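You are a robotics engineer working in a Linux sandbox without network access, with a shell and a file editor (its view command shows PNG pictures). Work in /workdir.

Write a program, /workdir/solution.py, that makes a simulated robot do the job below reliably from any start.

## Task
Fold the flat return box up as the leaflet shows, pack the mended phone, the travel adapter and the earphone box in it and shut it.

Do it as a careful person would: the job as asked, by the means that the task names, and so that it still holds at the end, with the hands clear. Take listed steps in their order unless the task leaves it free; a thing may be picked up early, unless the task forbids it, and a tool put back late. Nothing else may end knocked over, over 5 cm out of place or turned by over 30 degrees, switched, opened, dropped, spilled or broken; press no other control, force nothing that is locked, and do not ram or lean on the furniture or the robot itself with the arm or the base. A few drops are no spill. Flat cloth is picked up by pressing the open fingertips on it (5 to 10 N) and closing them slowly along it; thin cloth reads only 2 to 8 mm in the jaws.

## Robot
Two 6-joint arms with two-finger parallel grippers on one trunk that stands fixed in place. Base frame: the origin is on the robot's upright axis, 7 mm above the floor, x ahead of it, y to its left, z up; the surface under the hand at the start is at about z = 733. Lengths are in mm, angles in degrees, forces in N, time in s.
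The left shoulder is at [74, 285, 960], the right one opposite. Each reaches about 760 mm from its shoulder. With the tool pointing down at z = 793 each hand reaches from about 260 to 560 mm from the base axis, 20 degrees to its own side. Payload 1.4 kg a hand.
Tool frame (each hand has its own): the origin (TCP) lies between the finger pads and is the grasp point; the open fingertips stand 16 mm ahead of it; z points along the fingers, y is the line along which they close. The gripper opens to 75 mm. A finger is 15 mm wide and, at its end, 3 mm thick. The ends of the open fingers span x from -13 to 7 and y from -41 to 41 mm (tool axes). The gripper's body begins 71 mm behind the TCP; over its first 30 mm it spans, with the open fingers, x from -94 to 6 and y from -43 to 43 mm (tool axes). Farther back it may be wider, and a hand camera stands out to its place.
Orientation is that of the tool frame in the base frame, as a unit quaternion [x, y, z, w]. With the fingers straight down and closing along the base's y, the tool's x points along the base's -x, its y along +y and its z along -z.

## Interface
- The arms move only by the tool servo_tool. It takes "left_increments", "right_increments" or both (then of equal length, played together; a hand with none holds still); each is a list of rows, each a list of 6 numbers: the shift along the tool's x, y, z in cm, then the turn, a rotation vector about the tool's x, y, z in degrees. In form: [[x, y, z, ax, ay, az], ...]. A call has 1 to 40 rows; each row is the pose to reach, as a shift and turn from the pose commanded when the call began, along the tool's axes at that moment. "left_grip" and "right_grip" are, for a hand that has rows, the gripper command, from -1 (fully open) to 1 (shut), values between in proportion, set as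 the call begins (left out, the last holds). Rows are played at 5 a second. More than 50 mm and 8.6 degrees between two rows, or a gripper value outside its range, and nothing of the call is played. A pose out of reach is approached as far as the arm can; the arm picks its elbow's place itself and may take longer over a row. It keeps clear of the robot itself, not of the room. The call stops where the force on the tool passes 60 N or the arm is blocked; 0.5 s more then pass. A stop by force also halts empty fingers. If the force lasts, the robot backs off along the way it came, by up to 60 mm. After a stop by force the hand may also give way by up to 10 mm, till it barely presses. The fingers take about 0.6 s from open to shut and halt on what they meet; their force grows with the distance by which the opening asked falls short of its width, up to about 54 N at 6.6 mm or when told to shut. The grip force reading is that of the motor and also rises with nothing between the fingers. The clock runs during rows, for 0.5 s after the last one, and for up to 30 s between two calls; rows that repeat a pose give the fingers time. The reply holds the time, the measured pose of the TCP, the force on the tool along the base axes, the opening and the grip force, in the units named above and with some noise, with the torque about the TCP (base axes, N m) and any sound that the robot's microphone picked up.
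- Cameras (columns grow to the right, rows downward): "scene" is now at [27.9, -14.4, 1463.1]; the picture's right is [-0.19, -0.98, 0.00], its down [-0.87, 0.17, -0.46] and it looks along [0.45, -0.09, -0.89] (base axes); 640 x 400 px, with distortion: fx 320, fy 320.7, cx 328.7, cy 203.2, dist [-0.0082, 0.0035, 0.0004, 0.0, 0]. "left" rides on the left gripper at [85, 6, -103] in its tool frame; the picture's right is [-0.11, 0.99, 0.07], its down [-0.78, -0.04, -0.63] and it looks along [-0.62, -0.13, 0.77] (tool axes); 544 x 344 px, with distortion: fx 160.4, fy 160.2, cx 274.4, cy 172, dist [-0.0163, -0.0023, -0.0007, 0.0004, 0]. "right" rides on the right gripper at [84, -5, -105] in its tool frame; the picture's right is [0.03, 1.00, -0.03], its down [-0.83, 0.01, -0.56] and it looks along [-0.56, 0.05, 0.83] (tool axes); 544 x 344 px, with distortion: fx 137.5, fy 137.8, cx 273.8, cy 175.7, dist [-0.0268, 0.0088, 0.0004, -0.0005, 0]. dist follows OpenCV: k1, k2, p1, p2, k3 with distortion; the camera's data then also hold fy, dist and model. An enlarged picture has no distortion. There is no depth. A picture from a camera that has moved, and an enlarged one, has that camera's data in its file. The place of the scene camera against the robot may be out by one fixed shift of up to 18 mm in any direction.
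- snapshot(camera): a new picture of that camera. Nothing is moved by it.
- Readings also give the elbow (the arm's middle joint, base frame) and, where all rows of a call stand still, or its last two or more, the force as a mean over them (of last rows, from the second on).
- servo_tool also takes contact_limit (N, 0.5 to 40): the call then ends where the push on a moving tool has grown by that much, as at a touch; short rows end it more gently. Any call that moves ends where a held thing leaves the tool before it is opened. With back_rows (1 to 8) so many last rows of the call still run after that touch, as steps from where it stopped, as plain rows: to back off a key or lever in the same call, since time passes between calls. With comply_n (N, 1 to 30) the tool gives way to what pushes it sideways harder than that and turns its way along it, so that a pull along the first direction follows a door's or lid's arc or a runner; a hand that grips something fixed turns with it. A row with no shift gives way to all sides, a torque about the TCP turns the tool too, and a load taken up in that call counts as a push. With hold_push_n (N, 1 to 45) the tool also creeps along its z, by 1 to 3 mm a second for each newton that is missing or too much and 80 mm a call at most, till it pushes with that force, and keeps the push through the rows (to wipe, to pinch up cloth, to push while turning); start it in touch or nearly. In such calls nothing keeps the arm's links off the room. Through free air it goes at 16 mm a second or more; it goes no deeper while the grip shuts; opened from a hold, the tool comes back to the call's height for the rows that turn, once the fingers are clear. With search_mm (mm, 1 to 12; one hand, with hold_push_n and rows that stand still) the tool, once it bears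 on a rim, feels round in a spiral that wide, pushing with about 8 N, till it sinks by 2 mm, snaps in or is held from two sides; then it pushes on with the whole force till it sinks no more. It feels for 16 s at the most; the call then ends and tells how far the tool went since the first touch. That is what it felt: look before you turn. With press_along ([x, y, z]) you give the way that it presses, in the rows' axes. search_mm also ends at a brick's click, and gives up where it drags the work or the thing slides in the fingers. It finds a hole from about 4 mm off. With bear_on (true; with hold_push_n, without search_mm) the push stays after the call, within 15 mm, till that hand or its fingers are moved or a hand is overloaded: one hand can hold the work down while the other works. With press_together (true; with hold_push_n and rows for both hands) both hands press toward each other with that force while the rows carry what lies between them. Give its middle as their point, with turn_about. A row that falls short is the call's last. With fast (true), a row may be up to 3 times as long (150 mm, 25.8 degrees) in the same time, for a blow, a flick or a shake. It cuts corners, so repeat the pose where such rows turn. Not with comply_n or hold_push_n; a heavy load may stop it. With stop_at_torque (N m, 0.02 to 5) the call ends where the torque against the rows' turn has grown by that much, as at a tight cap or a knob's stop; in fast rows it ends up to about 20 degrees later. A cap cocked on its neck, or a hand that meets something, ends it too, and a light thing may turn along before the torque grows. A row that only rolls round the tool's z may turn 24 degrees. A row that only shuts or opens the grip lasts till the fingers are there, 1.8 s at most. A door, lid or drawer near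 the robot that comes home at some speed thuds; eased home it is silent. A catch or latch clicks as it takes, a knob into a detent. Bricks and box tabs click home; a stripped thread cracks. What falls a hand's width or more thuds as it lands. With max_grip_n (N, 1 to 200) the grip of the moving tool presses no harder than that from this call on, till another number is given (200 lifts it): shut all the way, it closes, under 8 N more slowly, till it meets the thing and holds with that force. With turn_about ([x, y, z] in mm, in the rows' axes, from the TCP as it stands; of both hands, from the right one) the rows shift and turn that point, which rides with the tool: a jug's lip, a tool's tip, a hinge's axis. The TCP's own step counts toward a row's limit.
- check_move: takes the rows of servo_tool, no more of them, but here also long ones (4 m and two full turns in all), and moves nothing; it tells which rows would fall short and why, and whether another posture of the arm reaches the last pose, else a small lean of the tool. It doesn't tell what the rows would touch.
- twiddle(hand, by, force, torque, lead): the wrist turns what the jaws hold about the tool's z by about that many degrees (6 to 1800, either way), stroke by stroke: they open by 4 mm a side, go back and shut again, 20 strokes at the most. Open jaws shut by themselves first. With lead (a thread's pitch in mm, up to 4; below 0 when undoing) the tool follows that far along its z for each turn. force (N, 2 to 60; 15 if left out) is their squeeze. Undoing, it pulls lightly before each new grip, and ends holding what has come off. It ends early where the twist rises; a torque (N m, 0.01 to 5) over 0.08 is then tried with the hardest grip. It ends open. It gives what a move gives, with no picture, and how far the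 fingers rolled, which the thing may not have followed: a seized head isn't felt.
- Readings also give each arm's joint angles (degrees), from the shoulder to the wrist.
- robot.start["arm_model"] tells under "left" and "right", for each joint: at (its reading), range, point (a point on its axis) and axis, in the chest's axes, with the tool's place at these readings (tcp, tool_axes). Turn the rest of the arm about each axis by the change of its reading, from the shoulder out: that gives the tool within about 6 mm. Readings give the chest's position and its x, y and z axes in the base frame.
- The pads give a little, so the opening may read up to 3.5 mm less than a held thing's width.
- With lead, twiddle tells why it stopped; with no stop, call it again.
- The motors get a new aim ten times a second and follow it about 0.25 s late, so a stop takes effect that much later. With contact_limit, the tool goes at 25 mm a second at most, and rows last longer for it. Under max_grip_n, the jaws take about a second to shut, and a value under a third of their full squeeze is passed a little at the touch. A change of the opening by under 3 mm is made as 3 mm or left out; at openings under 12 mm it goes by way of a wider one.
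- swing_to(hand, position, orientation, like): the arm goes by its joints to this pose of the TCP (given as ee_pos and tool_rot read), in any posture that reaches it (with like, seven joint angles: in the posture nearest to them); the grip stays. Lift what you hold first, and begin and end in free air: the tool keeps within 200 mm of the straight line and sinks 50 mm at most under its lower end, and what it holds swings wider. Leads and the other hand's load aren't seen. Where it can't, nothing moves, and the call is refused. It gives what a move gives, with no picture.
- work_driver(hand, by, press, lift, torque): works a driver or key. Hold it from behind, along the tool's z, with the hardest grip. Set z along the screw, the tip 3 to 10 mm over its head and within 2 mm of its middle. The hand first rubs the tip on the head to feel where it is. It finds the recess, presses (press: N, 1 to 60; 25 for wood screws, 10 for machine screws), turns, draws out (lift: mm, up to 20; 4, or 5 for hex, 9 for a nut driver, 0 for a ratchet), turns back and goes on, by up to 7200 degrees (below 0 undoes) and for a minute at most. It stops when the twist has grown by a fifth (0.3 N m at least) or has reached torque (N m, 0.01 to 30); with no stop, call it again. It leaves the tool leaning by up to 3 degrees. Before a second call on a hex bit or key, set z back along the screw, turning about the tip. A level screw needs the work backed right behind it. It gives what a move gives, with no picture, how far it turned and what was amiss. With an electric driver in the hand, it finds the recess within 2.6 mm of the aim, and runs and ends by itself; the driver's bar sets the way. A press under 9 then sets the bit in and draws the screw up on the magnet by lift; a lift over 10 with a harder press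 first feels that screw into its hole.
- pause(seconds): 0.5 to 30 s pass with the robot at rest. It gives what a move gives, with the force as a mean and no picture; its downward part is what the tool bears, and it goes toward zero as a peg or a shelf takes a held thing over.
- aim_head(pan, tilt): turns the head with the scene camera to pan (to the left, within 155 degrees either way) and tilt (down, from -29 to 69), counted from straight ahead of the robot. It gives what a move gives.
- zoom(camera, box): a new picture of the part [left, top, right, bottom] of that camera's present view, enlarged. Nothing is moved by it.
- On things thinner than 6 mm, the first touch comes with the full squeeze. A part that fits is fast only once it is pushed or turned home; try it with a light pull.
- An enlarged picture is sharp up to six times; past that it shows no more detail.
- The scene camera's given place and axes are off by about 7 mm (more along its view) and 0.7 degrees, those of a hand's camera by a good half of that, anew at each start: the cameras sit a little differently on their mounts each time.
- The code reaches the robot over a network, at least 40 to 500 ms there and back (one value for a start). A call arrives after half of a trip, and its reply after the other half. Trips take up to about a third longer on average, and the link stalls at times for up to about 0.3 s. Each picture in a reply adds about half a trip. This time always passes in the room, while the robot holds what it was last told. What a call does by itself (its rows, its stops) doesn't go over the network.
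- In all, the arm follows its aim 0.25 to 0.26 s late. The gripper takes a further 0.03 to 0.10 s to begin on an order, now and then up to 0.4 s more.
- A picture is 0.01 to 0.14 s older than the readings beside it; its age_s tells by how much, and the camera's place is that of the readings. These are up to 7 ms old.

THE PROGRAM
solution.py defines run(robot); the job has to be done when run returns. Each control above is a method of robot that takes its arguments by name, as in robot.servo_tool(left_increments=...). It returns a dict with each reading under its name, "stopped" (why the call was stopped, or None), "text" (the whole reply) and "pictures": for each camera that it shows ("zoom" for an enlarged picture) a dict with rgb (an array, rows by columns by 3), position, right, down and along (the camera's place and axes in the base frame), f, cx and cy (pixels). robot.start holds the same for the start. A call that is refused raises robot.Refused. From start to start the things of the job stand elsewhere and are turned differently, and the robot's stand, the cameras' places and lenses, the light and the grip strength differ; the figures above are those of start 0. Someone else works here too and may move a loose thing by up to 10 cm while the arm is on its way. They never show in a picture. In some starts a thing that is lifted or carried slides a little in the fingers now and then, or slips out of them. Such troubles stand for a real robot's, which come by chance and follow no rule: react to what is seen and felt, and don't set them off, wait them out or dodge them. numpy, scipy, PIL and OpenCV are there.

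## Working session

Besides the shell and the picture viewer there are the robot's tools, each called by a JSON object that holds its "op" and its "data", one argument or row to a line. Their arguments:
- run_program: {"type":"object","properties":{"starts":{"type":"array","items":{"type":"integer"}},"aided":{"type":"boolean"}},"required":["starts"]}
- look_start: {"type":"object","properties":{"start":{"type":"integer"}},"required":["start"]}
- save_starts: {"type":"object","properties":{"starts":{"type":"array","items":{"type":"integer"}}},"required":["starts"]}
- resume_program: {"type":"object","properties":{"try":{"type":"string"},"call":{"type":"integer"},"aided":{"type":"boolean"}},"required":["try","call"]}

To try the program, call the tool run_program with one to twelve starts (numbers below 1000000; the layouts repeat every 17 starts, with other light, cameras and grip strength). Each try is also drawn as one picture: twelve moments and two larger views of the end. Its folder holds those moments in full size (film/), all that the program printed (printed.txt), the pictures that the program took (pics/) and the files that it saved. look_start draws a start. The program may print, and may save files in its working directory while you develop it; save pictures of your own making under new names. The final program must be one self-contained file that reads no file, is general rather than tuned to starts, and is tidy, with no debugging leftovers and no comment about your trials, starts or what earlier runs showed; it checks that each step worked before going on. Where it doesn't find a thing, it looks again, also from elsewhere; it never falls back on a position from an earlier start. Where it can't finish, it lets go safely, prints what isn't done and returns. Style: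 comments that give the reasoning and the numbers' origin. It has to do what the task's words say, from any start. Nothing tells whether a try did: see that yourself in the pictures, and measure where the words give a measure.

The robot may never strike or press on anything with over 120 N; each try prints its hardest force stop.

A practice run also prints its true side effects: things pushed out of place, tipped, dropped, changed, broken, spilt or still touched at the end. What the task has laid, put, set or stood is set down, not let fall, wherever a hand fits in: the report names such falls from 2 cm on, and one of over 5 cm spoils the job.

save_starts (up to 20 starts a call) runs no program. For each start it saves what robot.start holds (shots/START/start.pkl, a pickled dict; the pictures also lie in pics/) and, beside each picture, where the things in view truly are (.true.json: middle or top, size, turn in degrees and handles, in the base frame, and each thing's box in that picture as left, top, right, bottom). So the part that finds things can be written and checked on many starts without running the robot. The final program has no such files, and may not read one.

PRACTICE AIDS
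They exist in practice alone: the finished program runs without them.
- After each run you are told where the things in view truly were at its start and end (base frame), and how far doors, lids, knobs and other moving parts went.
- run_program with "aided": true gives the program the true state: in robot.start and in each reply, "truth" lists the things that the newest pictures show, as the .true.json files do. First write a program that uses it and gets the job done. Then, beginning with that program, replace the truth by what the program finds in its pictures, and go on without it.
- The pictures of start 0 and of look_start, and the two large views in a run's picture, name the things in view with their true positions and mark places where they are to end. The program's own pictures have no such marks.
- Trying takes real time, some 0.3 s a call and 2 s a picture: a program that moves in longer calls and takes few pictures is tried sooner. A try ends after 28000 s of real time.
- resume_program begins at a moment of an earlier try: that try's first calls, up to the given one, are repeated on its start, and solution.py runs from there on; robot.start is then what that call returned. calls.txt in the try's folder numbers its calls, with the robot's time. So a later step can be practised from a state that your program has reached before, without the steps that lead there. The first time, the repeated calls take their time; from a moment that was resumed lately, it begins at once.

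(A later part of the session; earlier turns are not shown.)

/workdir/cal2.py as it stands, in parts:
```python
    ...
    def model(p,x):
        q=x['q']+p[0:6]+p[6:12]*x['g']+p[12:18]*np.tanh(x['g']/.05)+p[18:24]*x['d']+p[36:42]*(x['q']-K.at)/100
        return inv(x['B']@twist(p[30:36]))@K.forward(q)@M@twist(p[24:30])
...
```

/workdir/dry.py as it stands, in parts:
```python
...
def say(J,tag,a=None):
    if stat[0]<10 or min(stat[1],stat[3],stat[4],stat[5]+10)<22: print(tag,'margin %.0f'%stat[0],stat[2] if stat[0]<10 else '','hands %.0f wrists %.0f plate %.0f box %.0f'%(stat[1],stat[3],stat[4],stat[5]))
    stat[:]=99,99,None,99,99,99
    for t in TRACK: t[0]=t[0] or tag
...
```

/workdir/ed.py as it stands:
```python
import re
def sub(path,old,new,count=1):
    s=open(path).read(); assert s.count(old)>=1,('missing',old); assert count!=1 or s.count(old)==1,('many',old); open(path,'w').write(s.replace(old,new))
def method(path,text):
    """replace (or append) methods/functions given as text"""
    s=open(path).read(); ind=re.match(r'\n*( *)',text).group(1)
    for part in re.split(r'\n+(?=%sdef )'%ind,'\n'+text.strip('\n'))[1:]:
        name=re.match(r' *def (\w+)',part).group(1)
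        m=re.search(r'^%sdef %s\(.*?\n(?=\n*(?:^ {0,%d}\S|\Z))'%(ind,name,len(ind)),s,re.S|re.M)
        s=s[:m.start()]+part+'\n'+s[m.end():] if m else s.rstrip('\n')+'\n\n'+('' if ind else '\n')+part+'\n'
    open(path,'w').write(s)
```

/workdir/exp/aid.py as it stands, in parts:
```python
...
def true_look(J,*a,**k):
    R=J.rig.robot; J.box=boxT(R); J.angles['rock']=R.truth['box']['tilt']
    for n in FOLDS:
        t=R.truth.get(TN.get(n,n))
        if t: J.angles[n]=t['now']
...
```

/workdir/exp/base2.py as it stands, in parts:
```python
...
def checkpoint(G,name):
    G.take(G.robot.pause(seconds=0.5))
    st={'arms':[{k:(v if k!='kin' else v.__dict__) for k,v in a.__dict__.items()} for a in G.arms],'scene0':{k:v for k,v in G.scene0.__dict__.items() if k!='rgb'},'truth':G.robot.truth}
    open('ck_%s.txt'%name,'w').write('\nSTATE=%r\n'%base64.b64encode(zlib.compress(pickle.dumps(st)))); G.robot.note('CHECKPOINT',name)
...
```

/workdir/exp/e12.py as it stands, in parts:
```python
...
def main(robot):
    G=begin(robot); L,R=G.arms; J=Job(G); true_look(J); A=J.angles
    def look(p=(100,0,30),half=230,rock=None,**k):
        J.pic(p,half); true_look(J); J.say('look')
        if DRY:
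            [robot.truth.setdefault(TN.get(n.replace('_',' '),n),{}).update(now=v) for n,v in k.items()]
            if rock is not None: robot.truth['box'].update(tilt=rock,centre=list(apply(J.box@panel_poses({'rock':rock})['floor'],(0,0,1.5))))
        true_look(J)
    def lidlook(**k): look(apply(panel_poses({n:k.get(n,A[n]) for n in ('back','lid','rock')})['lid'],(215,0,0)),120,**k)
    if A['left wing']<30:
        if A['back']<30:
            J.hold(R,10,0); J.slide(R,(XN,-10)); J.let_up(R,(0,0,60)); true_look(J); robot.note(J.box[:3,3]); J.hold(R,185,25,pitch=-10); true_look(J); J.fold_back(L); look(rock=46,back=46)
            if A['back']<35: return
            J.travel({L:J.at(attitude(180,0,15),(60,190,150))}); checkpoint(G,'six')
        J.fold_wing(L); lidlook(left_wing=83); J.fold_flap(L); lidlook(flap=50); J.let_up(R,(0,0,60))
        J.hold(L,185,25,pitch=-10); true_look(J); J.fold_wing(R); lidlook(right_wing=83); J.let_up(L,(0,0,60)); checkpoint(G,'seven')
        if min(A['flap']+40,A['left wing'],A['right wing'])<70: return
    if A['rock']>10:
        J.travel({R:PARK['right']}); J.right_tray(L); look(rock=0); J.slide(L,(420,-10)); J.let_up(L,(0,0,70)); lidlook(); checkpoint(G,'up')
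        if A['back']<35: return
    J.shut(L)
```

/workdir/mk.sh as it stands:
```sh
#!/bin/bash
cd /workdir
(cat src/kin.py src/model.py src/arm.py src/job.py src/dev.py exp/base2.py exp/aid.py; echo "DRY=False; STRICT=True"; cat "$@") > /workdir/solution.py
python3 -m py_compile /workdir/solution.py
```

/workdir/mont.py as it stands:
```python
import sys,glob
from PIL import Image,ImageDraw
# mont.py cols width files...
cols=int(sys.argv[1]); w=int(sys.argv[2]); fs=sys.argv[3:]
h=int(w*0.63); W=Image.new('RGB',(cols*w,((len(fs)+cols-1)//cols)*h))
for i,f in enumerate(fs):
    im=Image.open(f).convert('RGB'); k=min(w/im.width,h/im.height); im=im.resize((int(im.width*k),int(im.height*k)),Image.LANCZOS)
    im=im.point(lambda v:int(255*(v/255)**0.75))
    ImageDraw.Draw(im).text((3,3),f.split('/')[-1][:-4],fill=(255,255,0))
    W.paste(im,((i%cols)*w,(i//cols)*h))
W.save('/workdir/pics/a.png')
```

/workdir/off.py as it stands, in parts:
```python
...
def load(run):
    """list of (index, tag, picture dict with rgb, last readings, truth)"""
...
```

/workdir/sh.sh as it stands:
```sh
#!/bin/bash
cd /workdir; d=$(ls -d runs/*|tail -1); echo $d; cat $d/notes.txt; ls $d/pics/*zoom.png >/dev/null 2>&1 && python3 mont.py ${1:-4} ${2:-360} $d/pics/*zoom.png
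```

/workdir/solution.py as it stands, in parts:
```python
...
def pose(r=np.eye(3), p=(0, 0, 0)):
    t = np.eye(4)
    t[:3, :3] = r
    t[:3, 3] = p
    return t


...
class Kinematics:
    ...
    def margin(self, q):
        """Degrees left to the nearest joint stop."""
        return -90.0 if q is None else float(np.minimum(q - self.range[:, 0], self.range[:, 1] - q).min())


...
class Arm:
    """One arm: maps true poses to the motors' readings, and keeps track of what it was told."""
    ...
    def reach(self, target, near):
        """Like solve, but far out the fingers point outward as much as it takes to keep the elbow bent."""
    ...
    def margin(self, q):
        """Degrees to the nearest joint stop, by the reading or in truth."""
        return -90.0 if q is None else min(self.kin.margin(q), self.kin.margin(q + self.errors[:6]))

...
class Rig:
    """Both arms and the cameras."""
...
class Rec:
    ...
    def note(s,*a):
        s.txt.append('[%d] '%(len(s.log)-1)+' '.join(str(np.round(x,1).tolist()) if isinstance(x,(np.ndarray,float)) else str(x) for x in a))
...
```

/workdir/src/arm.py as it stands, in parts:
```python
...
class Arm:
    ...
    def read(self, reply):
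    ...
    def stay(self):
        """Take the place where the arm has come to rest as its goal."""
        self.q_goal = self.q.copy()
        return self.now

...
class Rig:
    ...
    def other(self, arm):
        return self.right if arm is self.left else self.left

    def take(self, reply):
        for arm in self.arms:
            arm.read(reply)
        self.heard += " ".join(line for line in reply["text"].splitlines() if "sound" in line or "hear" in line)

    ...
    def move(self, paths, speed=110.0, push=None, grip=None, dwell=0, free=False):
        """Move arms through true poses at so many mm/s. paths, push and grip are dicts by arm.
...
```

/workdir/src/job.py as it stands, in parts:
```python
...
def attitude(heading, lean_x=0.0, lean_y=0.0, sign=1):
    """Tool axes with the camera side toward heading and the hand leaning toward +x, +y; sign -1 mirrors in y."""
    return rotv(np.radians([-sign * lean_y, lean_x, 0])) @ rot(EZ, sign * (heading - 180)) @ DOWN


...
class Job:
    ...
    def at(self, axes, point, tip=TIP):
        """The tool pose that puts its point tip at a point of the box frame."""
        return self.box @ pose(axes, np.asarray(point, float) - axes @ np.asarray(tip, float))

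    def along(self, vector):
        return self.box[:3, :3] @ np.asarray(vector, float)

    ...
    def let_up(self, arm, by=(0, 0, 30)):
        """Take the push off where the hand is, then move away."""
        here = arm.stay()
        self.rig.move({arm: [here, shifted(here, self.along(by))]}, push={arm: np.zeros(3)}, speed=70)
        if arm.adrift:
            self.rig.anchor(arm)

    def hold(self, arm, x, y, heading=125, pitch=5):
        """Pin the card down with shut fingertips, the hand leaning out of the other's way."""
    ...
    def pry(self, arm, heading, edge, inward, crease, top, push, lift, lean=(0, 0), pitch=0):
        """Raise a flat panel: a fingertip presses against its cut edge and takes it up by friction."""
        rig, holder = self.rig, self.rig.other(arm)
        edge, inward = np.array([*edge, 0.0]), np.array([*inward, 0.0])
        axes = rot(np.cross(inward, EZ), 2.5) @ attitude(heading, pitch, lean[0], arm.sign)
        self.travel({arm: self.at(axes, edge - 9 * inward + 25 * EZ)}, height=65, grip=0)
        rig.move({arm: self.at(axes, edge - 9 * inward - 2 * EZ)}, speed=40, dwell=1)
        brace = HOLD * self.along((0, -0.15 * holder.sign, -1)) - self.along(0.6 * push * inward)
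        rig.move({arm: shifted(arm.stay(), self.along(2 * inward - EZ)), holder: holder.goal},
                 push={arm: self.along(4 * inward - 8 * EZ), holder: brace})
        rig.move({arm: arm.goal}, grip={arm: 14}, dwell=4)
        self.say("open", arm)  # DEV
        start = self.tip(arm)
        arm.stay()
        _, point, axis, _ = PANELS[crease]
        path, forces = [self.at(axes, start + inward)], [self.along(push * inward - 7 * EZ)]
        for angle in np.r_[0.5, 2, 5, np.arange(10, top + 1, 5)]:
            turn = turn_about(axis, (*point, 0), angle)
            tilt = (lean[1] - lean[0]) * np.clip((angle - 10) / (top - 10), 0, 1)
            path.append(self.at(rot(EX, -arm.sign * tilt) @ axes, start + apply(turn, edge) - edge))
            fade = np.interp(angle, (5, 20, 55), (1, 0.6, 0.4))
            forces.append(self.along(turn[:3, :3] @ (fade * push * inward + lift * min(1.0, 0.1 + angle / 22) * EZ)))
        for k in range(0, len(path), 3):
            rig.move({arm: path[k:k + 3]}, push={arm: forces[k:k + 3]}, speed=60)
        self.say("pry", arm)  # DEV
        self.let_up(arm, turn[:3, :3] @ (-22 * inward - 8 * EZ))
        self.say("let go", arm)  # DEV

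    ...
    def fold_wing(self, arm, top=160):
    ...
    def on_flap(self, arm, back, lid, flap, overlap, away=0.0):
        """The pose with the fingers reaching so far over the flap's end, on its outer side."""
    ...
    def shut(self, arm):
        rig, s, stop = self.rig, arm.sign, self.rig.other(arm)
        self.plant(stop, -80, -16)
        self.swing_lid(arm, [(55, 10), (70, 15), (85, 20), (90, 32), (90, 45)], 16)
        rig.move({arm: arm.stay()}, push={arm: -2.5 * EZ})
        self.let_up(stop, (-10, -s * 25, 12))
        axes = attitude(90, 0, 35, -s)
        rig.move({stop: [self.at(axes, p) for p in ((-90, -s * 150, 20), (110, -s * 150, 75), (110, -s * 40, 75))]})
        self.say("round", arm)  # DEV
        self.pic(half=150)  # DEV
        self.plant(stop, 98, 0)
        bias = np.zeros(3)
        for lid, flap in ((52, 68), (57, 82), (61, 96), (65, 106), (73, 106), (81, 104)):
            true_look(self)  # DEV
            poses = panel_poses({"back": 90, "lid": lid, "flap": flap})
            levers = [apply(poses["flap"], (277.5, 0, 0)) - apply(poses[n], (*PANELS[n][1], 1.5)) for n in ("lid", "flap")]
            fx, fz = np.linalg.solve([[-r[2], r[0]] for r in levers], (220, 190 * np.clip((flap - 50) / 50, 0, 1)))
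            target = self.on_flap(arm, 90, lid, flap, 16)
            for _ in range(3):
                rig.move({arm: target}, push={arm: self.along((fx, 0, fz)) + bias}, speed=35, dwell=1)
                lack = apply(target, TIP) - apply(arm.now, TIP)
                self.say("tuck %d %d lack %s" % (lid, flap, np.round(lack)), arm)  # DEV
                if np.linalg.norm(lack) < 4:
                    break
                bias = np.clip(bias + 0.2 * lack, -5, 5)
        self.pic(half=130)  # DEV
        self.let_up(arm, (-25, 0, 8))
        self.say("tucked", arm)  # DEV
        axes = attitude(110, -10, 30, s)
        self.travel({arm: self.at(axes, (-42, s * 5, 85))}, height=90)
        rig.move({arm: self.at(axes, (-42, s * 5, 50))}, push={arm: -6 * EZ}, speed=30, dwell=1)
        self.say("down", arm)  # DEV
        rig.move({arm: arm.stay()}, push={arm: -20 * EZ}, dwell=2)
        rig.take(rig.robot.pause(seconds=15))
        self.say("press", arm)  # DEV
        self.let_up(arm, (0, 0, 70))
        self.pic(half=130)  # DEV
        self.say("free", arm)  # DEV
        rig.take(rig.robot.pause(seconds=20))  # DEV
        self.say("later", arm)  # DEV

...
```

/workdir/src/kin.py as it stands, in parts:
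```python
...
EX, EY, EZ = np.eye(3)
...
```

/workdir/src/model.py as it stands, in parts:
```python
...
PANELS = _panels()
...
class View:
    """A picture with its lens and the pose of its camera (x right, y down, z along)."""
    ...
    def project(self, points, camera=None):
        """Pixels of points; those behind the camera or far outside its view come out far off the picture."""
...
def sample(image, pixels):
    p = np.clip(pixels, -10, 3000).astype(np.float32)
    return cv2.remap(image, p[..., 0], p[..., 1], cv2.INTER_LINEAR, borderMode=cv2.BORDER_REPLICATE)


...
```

```bash
cd /workdir && PYTHONPATH=. python3 - <<'E'
from ed import *
sub('src/job.py',"fade = np.interp(angle, (5, 20, 55), (1, 0.6, 0.4))","fade = np.interp(angle, (5, 20, 55), (1, 0.6 if crease == \"front\" else 0.9, 0.4))")
sub('src/job.py',"""        for k in range(0, len(path), 3):
            rig.move({arm: path[k:k + 3]}, push={arm: forces[k:k + 3]}, speed=60)
""","""        for part in (slice(0, 3), slice(3, None)):
            rig.move({arm: path[part]}, push={arm: forces[part]}, speed=60)
""")
sub('exp/e12.py',"    if A['rock']>10:\n","""    if A['right wing']<30:
        J.hold(L,185,25,pitch=-10); true_look(J); J.fold_wing(R); lidlook(right_wing=83); J.let_up(L,(0,0,60)); checkpoint(G,'seven')
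        if A['right wing']<70: return
    if A['rock']>10:
""")
E
./mk.sh exp/e12.py runs/043_start4/ck_seven.txt; python3 dry.py | tail -1
```

```text
dry ok
```

{"op": "resume_program", "data": {
  "try": "043_start4",
  "call": 213,
  "aided": true
}}

```text
start 4: the program ran to its end; ended at 639 s after 37 calls; force stops 0; side effects: pb box flap is still touched; picture: runs/044_start4/film.png
truly, at the start (base frame, mm): flat return box middle [418.0, -38.0, 739.0], turned -88.0 degrees; mended phone middle [517.0, 209.0, 746.0], turned -16.0 degrees; flat return box inside top [419.0, -38.0, 741.0], turned -88.0 degrees; travel adapter middle [469.0, -274.0, 749.0], turned 77.0 degrees; earphone box middle [380.0, -263.0, 748.0], turned -22.0 degrees; flat return box left front ear middle [316.0, 74.0, 739.0], turned to -0.0 degrees (shut 90.0, open 0.0); flat return box inner wall middle [266.0, -43.0, 739.0], turned to -0.0 degrees (shut 90.0, open 0.0); flat return box right front ear middle [324.0, -157.0, 739.0], turned to -0.0 degrees (shut 90.0, open 0.0); flat return box wall top middle [294.0, -42.0, 739.0], turned to -0.0 degrees (shut 90.0, open 0.0); flat return box front wall middle [322.0, -41.0, 739.0], turned to -0.0 degrees (shut 90.0, open 0.0); flat return box right side middle [422.0, -154.0, 739.0], turned to 0.0 degrees (shut 90.0, open 0.0); flat return box left side middle [414.0, 78.0, 739.0], turned to 0.0 degrees (shut 90.0, open 0.0); flat return box right back ear middle [518.0, -151.0, 739.0], turned to 0.0 degrees (shut 90.0, open 0.0); blue charging lead middle [332.0, 285.0, 740.0]; narrow blue plug middle [436.0, 229.0, 742.0], turned -76.0 degrees; flat return box left back ear middle [509.0, 81.0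, 739.0], turned to 0.0 degrees (shut 90.0, open 0.0)
truly, at the end (base frame, mm): flat return box middle [412.0, -17.0, 739.0], turned -87.0 degrees; mended phone middle [517.0, 209.0, 746.0], turned -16.0 degrees; flat return box inside top [414.0, -17.0, 741.0], turned -87.0 degrees; travel adapter middle [469.0, -274.0, 749.0], turned 77.0 degrees; earphone box middle [380.0, -263.0, 748.0], turned -22.0 degrees; flat return box front wall middle [341.0, -21.0, 764.0], turned to 89.5 degrees (shut 90.0, open 0.0); flat return box inner wall middle [348.0, -20.0, 765.0], turned to 98.0 degrees (shut 90.0, open 0.0); flat return box lid flap middle [376.0, -19.0, 880.0], turned to 70.1 degrees (shut 90.0, open 0.0); flat return box wall top middle [344.0, -21.0, 789.0], turned to 81.1 degrees (shut 90.0, open 0.0); flat return box right front ear middle [347.0, -83.0, 764.0], turned to 89.6 degrees (shut 90.0, open 0.0); flat return box lid middle [439.0, -16.0, 838.0], turned to 41.2 degrees (shut 90.0, open 0.0); flat return box right side middle [417.0, -109.0, 764.0], turned to 88.8 degrees (shut 90.0, open 0.0); flat return box left lid wing middle [419.0, 72.0, 828.0], turned to 83.6 degrees (shut 90.0, open 0.0); flat return box left side middle [408.0, 75.0, 764.0], turned to 88.8 degrees (shut 90.0, open 0.0); flat return box right lid wing middle [428.0, -106.0, 828.0], turned to 82.6 degrees (shut 90.0, open 0.0); flat return box back wall middle [484.0, -14.0, 764.0], turned to 90.5 degrees (shut 90.0, open 0.0)
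truly, parts that move: flat return box left front ear turns from 90 (shut) to 0 (open) degrees: -0 at the start, -0 to -0 on the way, -0 at the end; flat return box inner wall turns from 90 (shut) to 0 (open) degrees: -0 at the start, -0 to 98 on the way, 98 at the end; flat return box right front ear turns from 90 (shut) to 0 (open) degrees: -0 at the start, -0 to 89.6 on the way, 89.6 at the end; flat return box wall top turns from 90 (shut) to 0 (open) degrees: -0 at the start, -0 to 81.2 on the way, 81.1 at the end; flat return box front wall turns from 90 (shut) to 0 (open) degrees: -0 at the start, -0 to 90.5 on the way, 89.5 at the end; flat return box right side turns from 90 (shut) to 0 (open) degrees: 0 at the start, 0 to 88.9 on the way, 88.8 at the end; flat return box left side turns from 90 (shut) to 0 (open) degrees: 0 at the start, 0 to 88.9 on the way, 88.8 at the end; flat return box right back ear turns from 90 (shut) to 0 (open) degrees: 0 at the start, 0 to 90 on the way, 90 at the end
```

```bash
cd /workdir && ./sh.sh 4 360
```

```text
runs/044_start4
[3] hold l 173,26,-9 F -2,11,31 w0 bw=43 iw=98 lbe=86 llw=84 ls=89 lf=55 rbe=87 rlw=6 rs=89 wt=81 BOX 0,0,0,0,43 
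[7] open r 179,-133,-2 F -2,-5,11 w12  BOX 0,0,0,0,43 
[9] pry r 180,-107,35 F -2,-6,2 w13 rlw=70 BOX 0,0,0,0,43 
[10] let go r 179,-125,48 F 2,0,-2 w14 rlw=41 BOX 0,0,0,0,43 
[12] wing r 186,-72,5 F -3,-4,5 w14 rlw=160 BOX 0,0,0,0,43 
[13] wing free r 192,-134,34 F 0,-0,-1 w14 rlw=83 BOX 0,0,0,0,43 
[14] look  BOX 0,0,0,0,43 
[16] CHECKPOINT seven
[19] righted l 5,9,3 F -1,2,5 w0 fw=90 BOX -3,0,0,1,0 
[20] look   
[22] slide l 108,7,0 F -5,2,6 w0 bw=40 lid=-1 BOX 95,-6,0,0,0 
[24] look   
[25] CHECKPOINT up
[28] stop r -86,-7,-0 F -1,-1,14 w0   
[30] hook l 213,5,134 F -3,2,0 w0 lid=0 lf=72 BOX -7,-2,0,0,1 
[31] swing l 136,6,176 F 3,-1,1 w0 bw=63 lid=3 lf=64 BOX -7,-2,0,1,0 
[32] swing l 73,6,188 F 3,-1,1 w0 bw=82 lid=6 lf=62 rbe=89 BOX -8,-1,0,2,0 
[33] swing l 13,6,185 F 2,-1,1 w0 bw=90 lid=14 lf=67 rbe=90 BOX -8,-1,0,2,0 
[34] swing l -27,6,162 F 2,-1,1 w0 lid=30 lf=72 BOX -8,-1,0,2,0 
[35] swing l -47,5,144 F 0,0,4 w0 lid=41 lf=70 BOX -8,-1,0,2,0 
[37] STOP None ['row 3 (row 3: the arm would meet the other arm; short by 20.0 mm and 4.0 degrees)']
EXC Failed('stop') run:831 main:969 shut:728 let_up:546 move:462 play:427
```

```bash
cd /workdir && PYTHONPATH=. python3 - <<'E'
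from ed import *
sub('src/job.py',"(85, 20), (90, 32), (90, 45)]","(85, 20), (90, 30)]")
sub('src/job.py',"self.let_up(stop, (-10, -s * 25, 12))","self.let_up(stop, (-10, -s * 40, 8))")
sub('src/job.py',"push={arm: -2.5 * EZ})","push={arm: self.along((-1, 0, -2))})")
sub('src/job.py',"((52, 68), (57, 82)","((42, 68), (52, 70), (57, 82)")
sub('src/job.py',"190 * np.clip((flap - 50) / 50, 0, 1)","190 * np.clip((flap - 55) / 25, 0, 1)")
sub('src/job.py',"            target = self.on_flap(arm, 90, lid, flap, 16)\n","            fx = min(fx, 7.0) * (flap > 75)\n            target = self.on_flap(arm, 90, lid, flap, 16)\n")
sub('src/job.py',"self.along((fx, 0, fz)) + bias","self.along((fx, 0, max(fz, -2 - 0.4 * fx))) + bias")
E
./mk.sh exp/e12.py runs/044_start4/ck_up.txt; python3 dry.py | cut -c1-100 | grep -v tuck
```

```text
stop margin 30  hands 40 wrists 99 plate 26 box 5
hook margin 7 ('left', [33.0, 50.0, 43.0, 81.0, 67.0, -44.0]) hands 99 wrists 99 plate 26 box 5
swing margin 37  hands 99 wrists 99 plate 26 box 5
swing margin 40  hands 99 wrists 99 plate 26 box 5
swing margin 51  hands 99 wrists 99 plate 26 box 5
swing margin 62  hands 52 wrists 99 plate 26 box 5
round margin 29  hands 42 wrists 99 plate 26 box 5
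stop margin 35  hands 57 wrists 36 plate 99 box 1
down margin 44  hands 44 wrists 18 plate 86 box 1
press margin 70  hands 40 wrists 27 plate 99 box 1
free margin 56  hands 39 wrists 19 plate 99 box 1
dry ok
```

{"op": "resume_program", "data": {
  "try": "044_start4",
  "call": 238,
  "aided": true
}}

```text
start 4: the program ran to its end; ended at 722 s after 40 calls; force stops 0; side effects: pb box lid is still touched; picture: runs/045_start4/film.png
truly, at the start (base frame, mm): flat return box middle [418.0, -38.0, 739.0], turned -88.0 degrees; mended phone middle [517.0, 209.0, 746.0], turned -16.0 degrees; flat return box inside top [419.0, -38.0, 741.0], turned -88.0 degrees; travel adapter middle [469.0, -274.0, 749.0], turned 77.0 degrees; earphone box middle [380.0, -263.0, 748.0], turned -22.0 degrees; flat return box left front ear middle [316.0, 74.0, 739.0], turned to -0.0 degrees (shut 90.0, open 0.0); flat return box inner wall middle [266.0, -43.0, 739.0], turned to -0.0 degrees (shut 90.0, open 0.0); flat return box right front ear middle [324.0, -157.0, 739.0], turned to -0.0 degrees (shut 90.0, open 0.0); flat return box wall top middle [294.0, -42.0, 739.0], turned to -0.0 degrees (shut 90.0, open 0.0); flat return box front wall middle [322.0, -41.0, 739.0], turned to -0.0 degrees (shut 90.0, open 0.0); flat return box right side middle [422.0, -154.0, 739.0], turned to 0.0 degrees (shut 90.0, open 0.0); flat return box left side middle [414.0, 78.0, 739.0], turned to 0.0 degrees (shut 90.0, open 0.0); flat return box right back ear middle [518.0, -151.0, 739.0], turned to 0.0 degrees (shut 90.0, open 0.0); blue charging lead middle [332.0, 285.0, 740.0]; narrow blue plug middle [436.0, 229.0, 742.0], turned -76.0 degrees; flat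 return box left back ear middle [509.0, 81.0, 739.0], turned to 0.0 degrees (shut 90.0, open 0.0)
truly, at the end (base frame, mm): flat return box middle [381.0, -15.0, 739.0], turned -90.0 degrees; mended phone middle [517.0, 209.0, 746.0], turned -16.0 degrees; flat return box inside top [382.0, -15.0, 741.0], turned -90.0 degrees; travel adapter middle [469.0, -274.0, 749.0], turned 77.0 degrees; earphone box middle [380.0, -263.0, 748.0], turned -22.0 degrees; flat return box back wall middle [467.0, -16.0, 759.0], turned to 54.2 degrees (shut 90.0, open 0.0); flat return box wall top middle [312.0, -15.0, 789.0], turned to 81.2 degrees (shut 90.0, open 0.0); flat return box inner wall middle [316.0, -15.0, 765.0], turned to 97.9 degrees (shut 90.0, open 0.0); flat return box front wall middle [309.0, -15.0, 764.0], turned to 89.5 degrees (shut 90.0, open 0.0); flat return box right back ear middle [449.0, -80.0, 764.0], turned to 88.0 degrees (shut 90.0, open 0.0); flat return box left back ear middle [451.0, 49.0, 764.0], turned to 87.1 degrees (shut 90.0, open 0.0); flat return box left side middle [382.0, 77.0, 764.0], turned to 88.8 degrees (shut 90.0, open 0.0); flat return box lid middle [471.0, -16.0, 845.0], turned to 44.7 degrees (shut 90.0, open 0.0); flat return box left lid wing middle [453.0, 73.0, 845.0], turned to 83.7 degrees (shut 90.0, open 0.0); flat return box right lid wing middle [451.0, -105.0, 845.0], turned to 82.8 degrees (shut 90.0, open 0.0); flat return box lid flap middle [442.0, -16.0, 919.0], turned to 56.8 degrees (shut 90.0, open 0.0)
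truly, parts that move: flat return box left front ear turns from 90 (shut) to 0 (open) degrees: -0 at the start, -0 to 89.6 on the way, 89.6 at the end; flat return box inner wall turns from 90 (shut) to 0 (open) degrees: -0 at the start, -0 to 98 on the way, 97.9 at the end; flat return box right front ear turns from 90 (shut) to 0 (open) degrees: -0 at the start, -0 to 89.6 on the way, 89.6 at the end; flat return box wall top turns from 90 (shut) to 0 (open) degrees: -0 at the start, -0 to 81.2 on the way, 81.2 at the end; flat return box front wall turns from 90 (shut) to 0 (open) degrees: -0 at the start, -0 to 89.5 on the way, 89.5 at the end; flat return box right side turns from 90 (shut) to 0 (open) degrees: 0 at the start, 0 to 88.8 on the way, 88.8 at the end; flat return box left side turns from 90 (shut) to 0 (open) degrees: 0 at the start, 0 to 88.8 on the way, 88.8 at the end; flat return box right back ear turns from 90 (shut) to 0 (open) degrees: 0 at the start, 0 to 90 on the way, 88 at the end
```

```bash
cd /workdir && ./sh.sh 3 460
```

```text
runs/045_start4
[3] stop r -87,-8,1 F -1,-2,17 w0 bw=40 fw=90 iw=98 lbe=86 llw=84 ls=89 lid=-1 rbe=87 rlw=83 rs=89 wt=81  
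[5] hook l 212,5,132 F -2,2,0 w0 lf=76 BOX -8,-2,0,1,1 
[6] swing l 136,5,176 F 3,-1,2 w0 bw=64 lid=3 lf=61 BOX -8,-3,0,1,0 
[7] swing l 72,5,188 F 2,-1,1 w0 bw=83 lid=5 lf=60 rbe=89 BOX -9,-2,0,2,0 
[8] swing l 14,6,185 F 1,-0,3 w0 bw=90 lid=16 rbe=90 BOX -9,-1,0,2,0 
[9] swing l -24,6,165 F 2,-0,1 w0 lid=31 lf=67 BOX -9,-1,0,2,0 
[12] round l -27,6,162 F 1,-1,0 w0 lbe=90 lid=33 lf=66 BOX -9,-1,0,2,0 
[16] stop r 93,-2,0 F -0,-1,17 w0 lf=65 BOX -9,-1,0,2,0 
[17] tuck 42 68 lack [ 0. -3.  4.] l -42,8,143 F 2,-1,1 w0 llw=85 lid=45 lf=63 rlw=85  
[18] tuck 42 68 lack [ 0. -2.  3.] l -42,7,143 F 1,0,1 w0 llw=84 lid=44 lf=62 rlw=84 BOX -2,1,0,0,0 
[19] tuck 42 68 lack [ 0. -1.  2.] l -42,6,144 F 1,-1,0 w0  BOX -2,0,0,0,0 
[20] tuck 52 70 lack [-4.  6. -6.] l -53,-1,130 F 1,0,3 w0 lfe=90 llw=86 lid=50 BOX -2,-6,0,2,0 
[21] tuck 52 70 lack [-1.  3.  0.] l -56,2,124 F 0,-2,1 w0 lid=53 BOX -2,-4,0,1,0 
[22] tuck 57 82 lack [-15.  -8.  -0.] l -44,12,109 F -2,0,2 w0 llw=87 lid=58 lf=74 BOX 11,4,0,0,0 
[23] tuck 57 82 lack [-10.  -6.   3.] l -49,11,106 F -1,-0,2 w0 lid=60 lf=70 rfe=90 BOX 11,4,0,0,0 
[24] tuck 57 82 lack [-3.  0.  3.] l -57,4,105 F -0,-0,2 w0 lf=64 BOX 11,1,0,1,0 
[25] tuck 61 96 lack [5. 2. 4.] l -64,4,91 F -3,3,0 w0 lid=63 lf=80  
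[26] tuck 61 96 lack [1. 2. 3.] l -60,4,92 F -3,2,2 w0 lid=62 lf=86  
[27] tuck 65 106 lack [-1.  2. -2.] l -57,3,87 F -2,1,2 w0 lid=63 lf=96  
[28] tuck 73 106 lack [-2.  2. -3.] l -59,3,69 F -3,2,2 w0 lid=71 lf=99  
[29] tuck 81 104 lack [-4.  4. -8.] l -59,0,55 F -3,2,2 w0 lid=77 lf=102 BOX -0,-2,0,1,0 
[30] tuck 81 104 lack [-4.  3. -7.] l -59,1,54 F -2,2,4 w0  BOX -0,-2,0,1,0 
[31] tuck 81 104 lack [-4.  3. -7.] l -59,2,54 F -2,1,5 w0  BOX -0,-2,0,1,0 
[33] tucked l -84,3,60 F 1,-2,-1 w0 bw=56 lbe=87 lid=45 rbe=88 rlw=83 BOX -34,7,0,-6,0 
[35] down l -60,24,26 F 1,1,-0 w0  BOX -34,7,0,-6,0 
[37] press l -74,41,3 F 1,0,15 w0 bw=54 BOX -35,9,0,-5,0 
[39] free l -75,39,73 F -0,1,-1 w0 llw=84 lf=57 BOX -35,9,0,-5,0 
[40] later l -75,39,73 F 0,-0,-1 w0  BOX -35,9,0,-5,0 
```

View /workdir/pics/a.png

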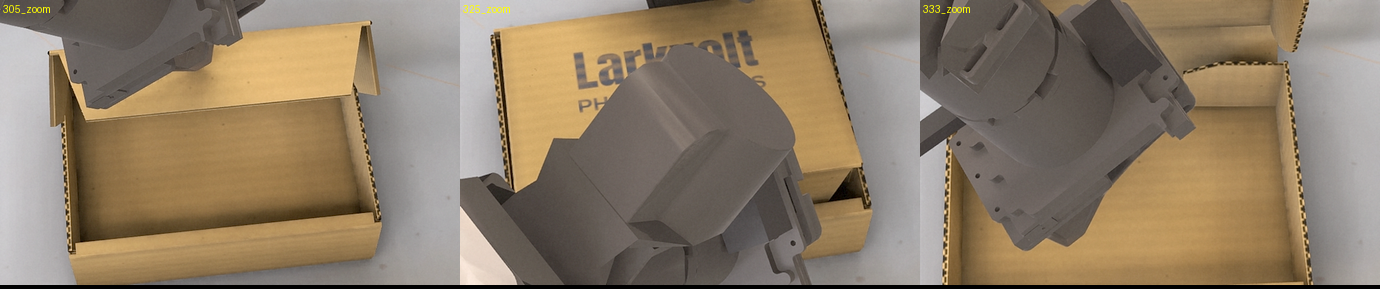

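```bash
cd /workdir && PYTHONPATH=. python3 - <<'E'
from ed import *
s=open('src/job.py').read()
a=s.index("        self.let_up(arm, (-25, 0, 8))"); b=s.index('        self.say("later", arm)  # DEV')
s=s[:a]+'''        rig.move({arm: arm.stay()}, push={arm: self.along((3, 0, -6))}, dwell=1)
        self.let_up(stop, (12, -s * 10, 80))
        self.say("stop off", arm)  # DEV
        checkpoint(rig, "tucked")  # DEV
        self.press_home(stop)

    def press_home(self, arm):
        rig, s = self.rig, arm.sign
        axes = attitude(90, 0, 35, s)
        rig.move({arm: [self.at(axes, (5, s * 10, z)) for z in (88, 64)]}, push={arm: [np.zeros(3), -7 * EZ]}, speed=50, dwell=1)
        self.say("on lid", arm)  # DEV
        self.let_up(rig.other(arm), (-25, -s * 20, 30))
        self.say("tuck off", arm)  # DEV
        for force in (12, 20, 30):
            rig.move({arm: self.at(axes, (5, s * 10, 53))}, push={arm: self.along((-2, 0, -force))}, speed=30, dwell=1)
            self.say("down", arm)  # DEV
        rig.take(rig.robot.pause(seconds=15))
        self.say("press", arm)  # DEV
        self.let_up(arm, (0, 0, 90))
        self.pic(half=130)  # DEV
        self.say("free", arm)  # DEV
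        rig.take(rig.robot.pause(seconds=30))  # DEV
'''+s[b:]
open('src/job.py','w').write(s)
sub('exp/e12.py',"    if A['left wing']<30:\n","    if A['lid']>60: return J.press_home(R)\n    if A['left wing']<30:\n")
E
./mk.sh exp/e12.py runs/044_start4/ck_up.txt; python3 dry.py | cut -c1-100 | tail -9
```

```text
tuck 61 96 lack [ 0. -0.  0.] margin 58  hands 56 wrists 37 plate 99 box 1
tuck 65 106 lack [ 0. -0.  0.] margin 56  hands 52 wrists 40 plate 99 box 1
tuck 73 106 lack [ 0. -0.  0.] margin 50  hands 50 wrists 39 plate 99 box 1
tuck 81 104 lack [ 0. -0.  0.] margin 47  hands 49 wrists 43 plate 74 box 1
stop off margin 33  hands 99 wrists 99 plate 66 box 1
on lid margin 36  hands 4 wrists 18 plate 66 box 46
tuck off margin 40  hands 9 wrists 44 plate 78 box 56
down margin 57  hands 18 wrists 57 plate 89 box 99
dry ok
```

{"op": "resume_program", "data": {
  "try": "044_start4",
  "call": 238,
  "aided": true
}}

```text
start 4: the program ran to its end; ended at 741 s after 44 calls; force stops 0; side effects: none; picture: runs/046_start4/film.png
truly, at the start (base frame, mm): flat return box middle [418.0, -38.0, 739.0], turned -88.0 degrees; mended phone middle [517.0, 209.0, 746.0], turned -16.0 degrees; flat return box inside top [419.0, -38.0, 741.0], turned -88.0 degrees; travel adapter middle [469.0, -274.0, 749.0], turned 77.0 degrees; earphone box middle [380.0, -263.0, 748.0], turned -22.0 degrees; flat return box left front ear middle [316.0, 74.0, 739.0], turned to -0.0 degrees (shut 90.0, open 0.0); flat return box inner wall middle [266.0, -43.0, 739.0], turned to -0.0 degrees (shut 90.0, open 0.0); flat return box right front ear middle [324.0, -157.0, 739.0], turned to -0.0 degrees (shut 90.0, open 0.0); flat return box wall top middle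 [294.0, -42.0, 739.0], turned to -0.0 degrees (shut 90.0, open 0.0); flat return box front wall middle [322.0, -41.0, 739.0], turned to -0.0 degrees (shut 90.0, open 0.0); flat return box right side middle [422.0, -154.0, 739.0], turned to 0.0 degrees (shut 90.0, open 0.0); flat return box left side middle [414.0, 78.0, 739.0], turned to 0.0 degrees (shut 90.0, open 0.0); flat return box right back ear middle [518.0, -151.0, 739.0], turned to 0.0 degrees (shut 90.0, open 0.0); blue charging lead middle [332.0, 285.0, 740.0]; narrow blue plug middle [436.0, 229.0, 742.0], turned -76.0 degrees; flat return box left back ear middle [509.0, 81.0, 739.0], turned to 0.0 degrees (shut 90.0, open 0.0)
truly, at the end (base frame, mm): flat return box middle [417.0, -18.0, 739.0], turned -86.0 degrees; mended phone middle [517.0, 209.0, 746.0], turned -16.0 degrees; flat return box inside top [418.0, -17.0, 741.0], turned -86.0 degrees; travel adapter middle [469.0, -274.0, 749.0], turned 77.0 degrees; earphone box middle [380.0, -263.0, 748.0], turned -22.0 degrees; flat return box wall top middle [348.0, -22.0, 789.0], turned to 81.0 degrees (shut 90.0, open 0.0); flat return box front wall middle [345.0, -22.0, 764.0], turned to 89.5 degrees (shut 90.0, open 0.0); flat return box inner wall middle [352.0, -22.0, 765.0], turned to 98.1 degrees (shut 90.0, open 0.0); flat return box left front ear middle [344.0, 40.0, 764.0], turned to 89.6 degrees (shut 90.0, open 0.0); flat return box lid flap middle [357.0, -21.0, 762.0], turned to 84.6 degrees (shut 90.0, open 0.0); flat return box lid middle [424.0, -17.0, 785.0], turned to 95.1 degrees (shut 90.0, open 0.0); flat return box right front ear middle [352.0, -84.0, 764.0], turned to 89.6 degrees (shut 90.0, open 0.0); flat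 return box left side middle [411.0, 74.0, 764.0], turned to 89.7 degrees (shut 90.0, open 0.0); flat return box left lid wing middle [416.0, 70.0, 766.0], turned to 87.9 degrees (shut 90.0, open 0.0); flat return box right lid wing middle [427.0, -105.0, 766.0], turned to 87.9 degrees (shut 90.0, open 0.0); flat return box right side middle [422.0, -109.0, 764.0], turned to 89.7 degrees (shut 90.0, open 0.0)
truly, parts that move: flat return box left front ear turns from 90 (shut) to 0 (open) degrees: -0 at the start, -0 to 89.6 on the way, 89.6 at the end; flat return box inner wall turns from 90 (shut) to 0 (open) degrees: -0 at the start, -0 to 98.1 on the way, 98.1 at the end; flat return box right front ear turns from 90 (shut) to 0 (open) degrees: -0 at the start, -0 to 89.6 on the way, 89.6 at the end; flat return box wall top turns from 90 (shut) to 0 (open) degrees: -0 at the start, -0 to 81.1 on the way, 81 at the end; flat return box front wall turns from 90 (shut) to 0 (open) degrees: -0 at the start, -0 to 89.5 on the way, 89.5 at the end; flat return box right side turns from 90 (shut) to 0 (open) degrees: 0 at the start, 0 to 89.7 on the way, 89.7 at the end; flat return box left side turns from 90 (shut) to 0 (open) degrees: 0 at the start, 0 to 89.7 on the way, 89.7 at the end; flat return box right back ear turns from 90 (shut) to 0 (open) degrees: 0 at the start, 0 to 91 on the way, 90.7 at the end
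```

```bash
cd /workdir && ./sh.sh 3 460 | tail -22
```

```text
[20] tuck 57 82 lack [-20.  -3.  -6.] l -40,7,115 F -2,1,3 w0 lid=53 lf=89 BOX 8,-0,0,0,0 
[21] tuck 57 82 lack [-8. -2.  4.] l -51,7,105 F -0,-1,1 w0 llw=87 lid=58 lf=78 rfe=90 BOX 8,-0,0,0,0 
[22] tuck 57 82 lack [-4. -1.  6.] l -55,6,103 F -0,1,2 w0 lid=60 lf=72 BOX 8,-0,0,0,0 
[23] tuck 61 96 lack [ 5. -1.  4.] l -64,6,91 F -1,2,2 w0 lid=65 lf=77  
[24] tuck 61 96 lack [ 2. -2.  4.] l -61,7,92 F -2,2,1 w0 lid=64 lf=82  
[25] tuck 61 96 lack [ 0. -0.  2.] l -59,5,93 F -2,2,2 w0 lid=63 lf=86  
[26] tuck 65 106 lack [-2.  1. -4.] l -56,4,88 F -3,2,2 w0 lid=64 lf=99  
[27] tuck 65 106 lack [-2.  0. -2.] l -56,4,86 F -4,1,3 w0 lid=65 lf=100  
[28] tuck 73 106 lack [-1.  0. -4.] l -61,5,70 F -4,2,4 w0 lid=72 lf=96  
[29] tuck 81 104 lack [-4.  2. -7.] l -59,2,54 F -2,2,3 w0 lid=76 lf=103  
[30] tuck 81 104 lack [-3.  2. -6.] l -59,3,53 F -2,2,3 w0   
[31] tuck 81 104 lack [-4.  2. -6.] l -59,3,54 F -3,1,4 w0 lf=104  
[34] stop off l -57,5,53 F -2,-0,7 w0 bw=86 lbe=89 lid=81 lf=97 rbe=89  
[35] CHECKPOINT tucked
[36] on lid r -5,-14,61 F -1,-2,10 w0 bw=87 fw=89 lid=87 rlw=88  
[37] tuck off r -8,-13,50 F 0,1,3 w0 bw=89 fw=90 lid=94 lf=86 rbe=91 rs=90  
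[38] down r -9,-14,48 F 1,-2,16 w0 bw=88  
[39] down r -12,-16,45 F 2,-3,24 w0   
[40] down r -15,-18,40 F 1,-2,30 w0   
[41] press r -15,-18,40 F 1,-1,31 w0 lf=85  
[43] free r -16,-16,129 F -1,-1,-1 w0 llw=88 ls=90 lid=95  
[44] later r -16,-16,129 F -1,0,-0 w0   
```

```bash
cd /workdir && cat ortho.py | head -30; cat > lay.py <<'E'
import sys,pickle,json
exec(open('src/kin.py').read()+open('src/model.py').read())
out=[]
for n in map(int,sys.argv[1:]):
    s=pickle.load(open(f'shots/{n}/start.pkl','rb')); v=View(s['pictures']['scene']); T=json.load(open(f'shots/{n}/pics/000_scene.true.json'))['things']
    b=[t for t in T if t['name']=='flat return box']; z=b[0]['centre'][2] if b else 738
    k=3.2; X,Y=np.meshgrid(np.arange(950,0,-k),np.arange(560,-580,-k),indexing='ij')
    im=sample(v.rgb,v.project(np.stack([X,Y,X*0+z],-1))); im=np.ascontiguousarray((255*(im/255)**.75).astype(np.uint8))
    for nme,p in PANELS.items():
        o=np.array(p[3])+[430,-10]; cv2.polylines(im,[np.int32(np.c_[(560-o[:,1])/k,(950-o[:,0])/k])],True,(255,0,0),1)
    cv2.putText(im,str(n),(5,20),0,.7,(255,255,0),2); out.append(im)
while len(out)%4: out.append(out[0]*0)
cv2.imwrite('pics/a.png',np.vstack([np.hstack(out[i:i+4]) for i in range(0,len(out),4)])[...,::-1])
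E
python3 lay.py 0 1 2 3 5 6 7 8 9 10 11 12 13 14 15 16
```

```text
import json,numpy as np,cv2
def ortho(f,c,yaw,z,xr=(-200,300),yr=(-170,170),k=3.6):
    cam=json.load(open(f+'.json')); im=cv2.imread(f+'.png')
    xs=np.arange(xr[0],xr[1],1/k); ys=np.arange(yr[1],yr[0],-1/k)
    X,Y=np.meshgrid(xs,ys); a=np.radians(yaw)
    P=np.stack([c[0]+X*np.cos(a)-Y*np.sin(a),c[1]+X*np.sin(a)+Y*np.cos(a),X*0+z],-1)-cam['position']
    d=P@cam['along']; u=P@cam['right']/d*cam['f']+cam['cx']; v=P@cam['down']/d*cam['f']+cam['cy']
    return cv2.remap(im,u.astype('f4'),v.astype('f4'),cv2.INTER_CUBIC)
if __name__=='__main__':
    o=ortho('runs/002_start2/pics/008_zoom',(473,-197),-21.7,740)
    for n in ['009','010']:
        p=ortho(f'runs/002_start2/pics/{n}_zoom',(473,-197),-21.7,740); m=cv2.erode((p.sum(2)>0).astype('u1'),np.ones((9,9)))>0; o[m]=p[m]
    k=3.6
    for x in range(-200,300,20):
        cv2.putText(o,str(x),(int((x+200)*k)-10,14),0,.45,(0,255,255))
        for y in range(-160,170,20):
            cv2.circle(o,(int((x+200)*k),int((170-y)*k)),1,(0,0,255),-1)
    for y in range(-160,170,20): cv2.putText(o,str(y),(0,int((170-y)*k)),0,.45,(0,255,255))
    cv2.imwrite('pics/a.png',o)
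```

View /workdir/pics/a.png

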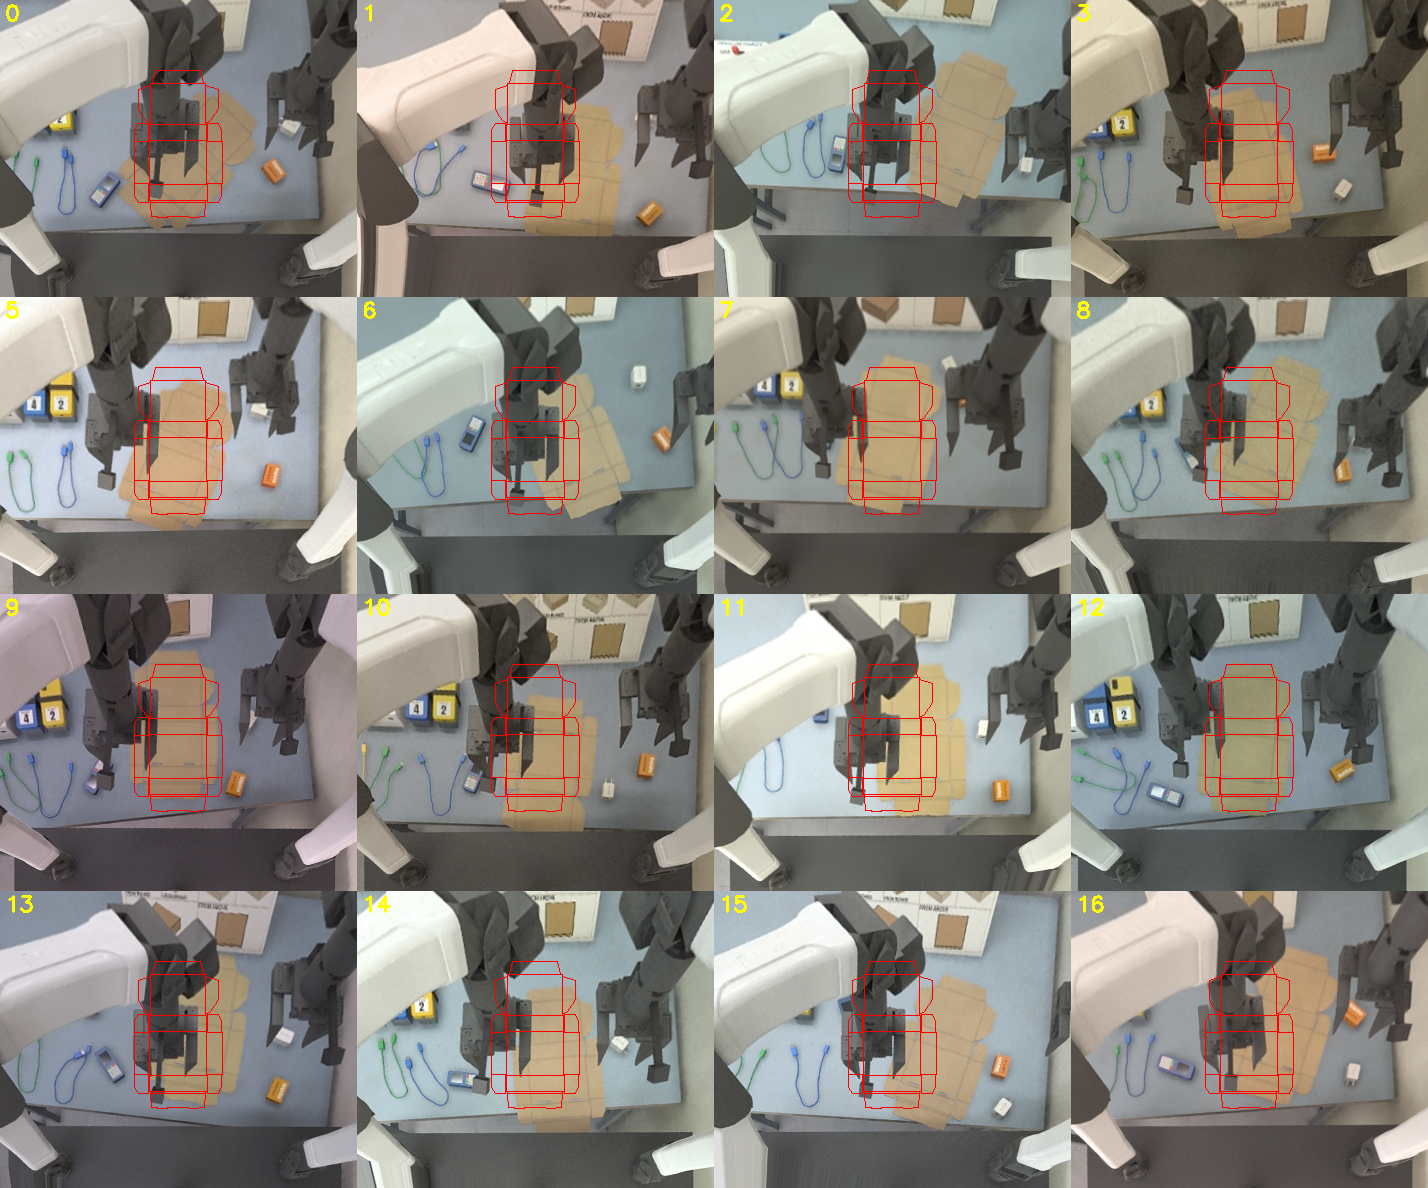

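```bash
cd /workdir && cat > exp/p1.py <<'E'

def main(robot):
    G=Rig(robot)
    G.move({a:pose(attitude(180+25,0,0,a.sign),(230,a.sign*430,940)) for a in G.arms},speed=200,grip={a:0 for a in G.arms})
    robot.note([a.q for a in G.arms])
    robot.aim_head(pan=-4,tilt=61)
    robot.snapshot(camera='scene')
    for b in ([190,110,460,290],[90,110,330,290],[320,100,560,300]): robot.zoom(camera='scene',box=b)
    robot.aim_head(pan=150,tilt=0)
E
./mk.sh exp/p1.py; python3 - <<'E'
import pickle
exec(open('/workdir/solution.py').read())
for n in (0,2,7):
  s=pickle.load(open(f'/workdir/shots/{n}/start.pkl','rb')); print(s['pictures']['scene']['position'],s['head pan, tilt'],s['left_ee_pos'],s['right_ee_pos'])
for nm in ('left','right'):
    a=Arm(nm,s); q=a.reach(pose(attitude(205,0,0,a.sign),(230,a.sign*430,940)),a.q); print(q,a.margin(q))
print(a.kin.range)
E
```

```text
[  27.9  -14.4 1463.1] [-11.0, 62.9] [269.3, 26.3, 970.3] [344.1, -242.3, 943.1]
[  32.8  -24.7 1469.5] [-17.4, 58.1] [271.7, 13.3, 948.9] [264.4, -292.6, 975.2]
[  33.4   -9.5 1467.2] [-6.8, 59.8] [313.3, 107.5, 941.5] [293.1, -157.3, 1006.4]
[-35.30872024  -2.70344724 115.85358281  66.2401645   90.0042259
 -10.30337467] 21.75983549964492
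[-35.2629266   -2.71419762 115.84165977  66.26885065  89.99964969
 -10.26103502] 21.73114934822587
[[-148.  173.]
 [ -88.  118.]
 [   2.  175.]
 [ -88.   88.]
 [   2.  178.]
 [-118.  118.]]
```

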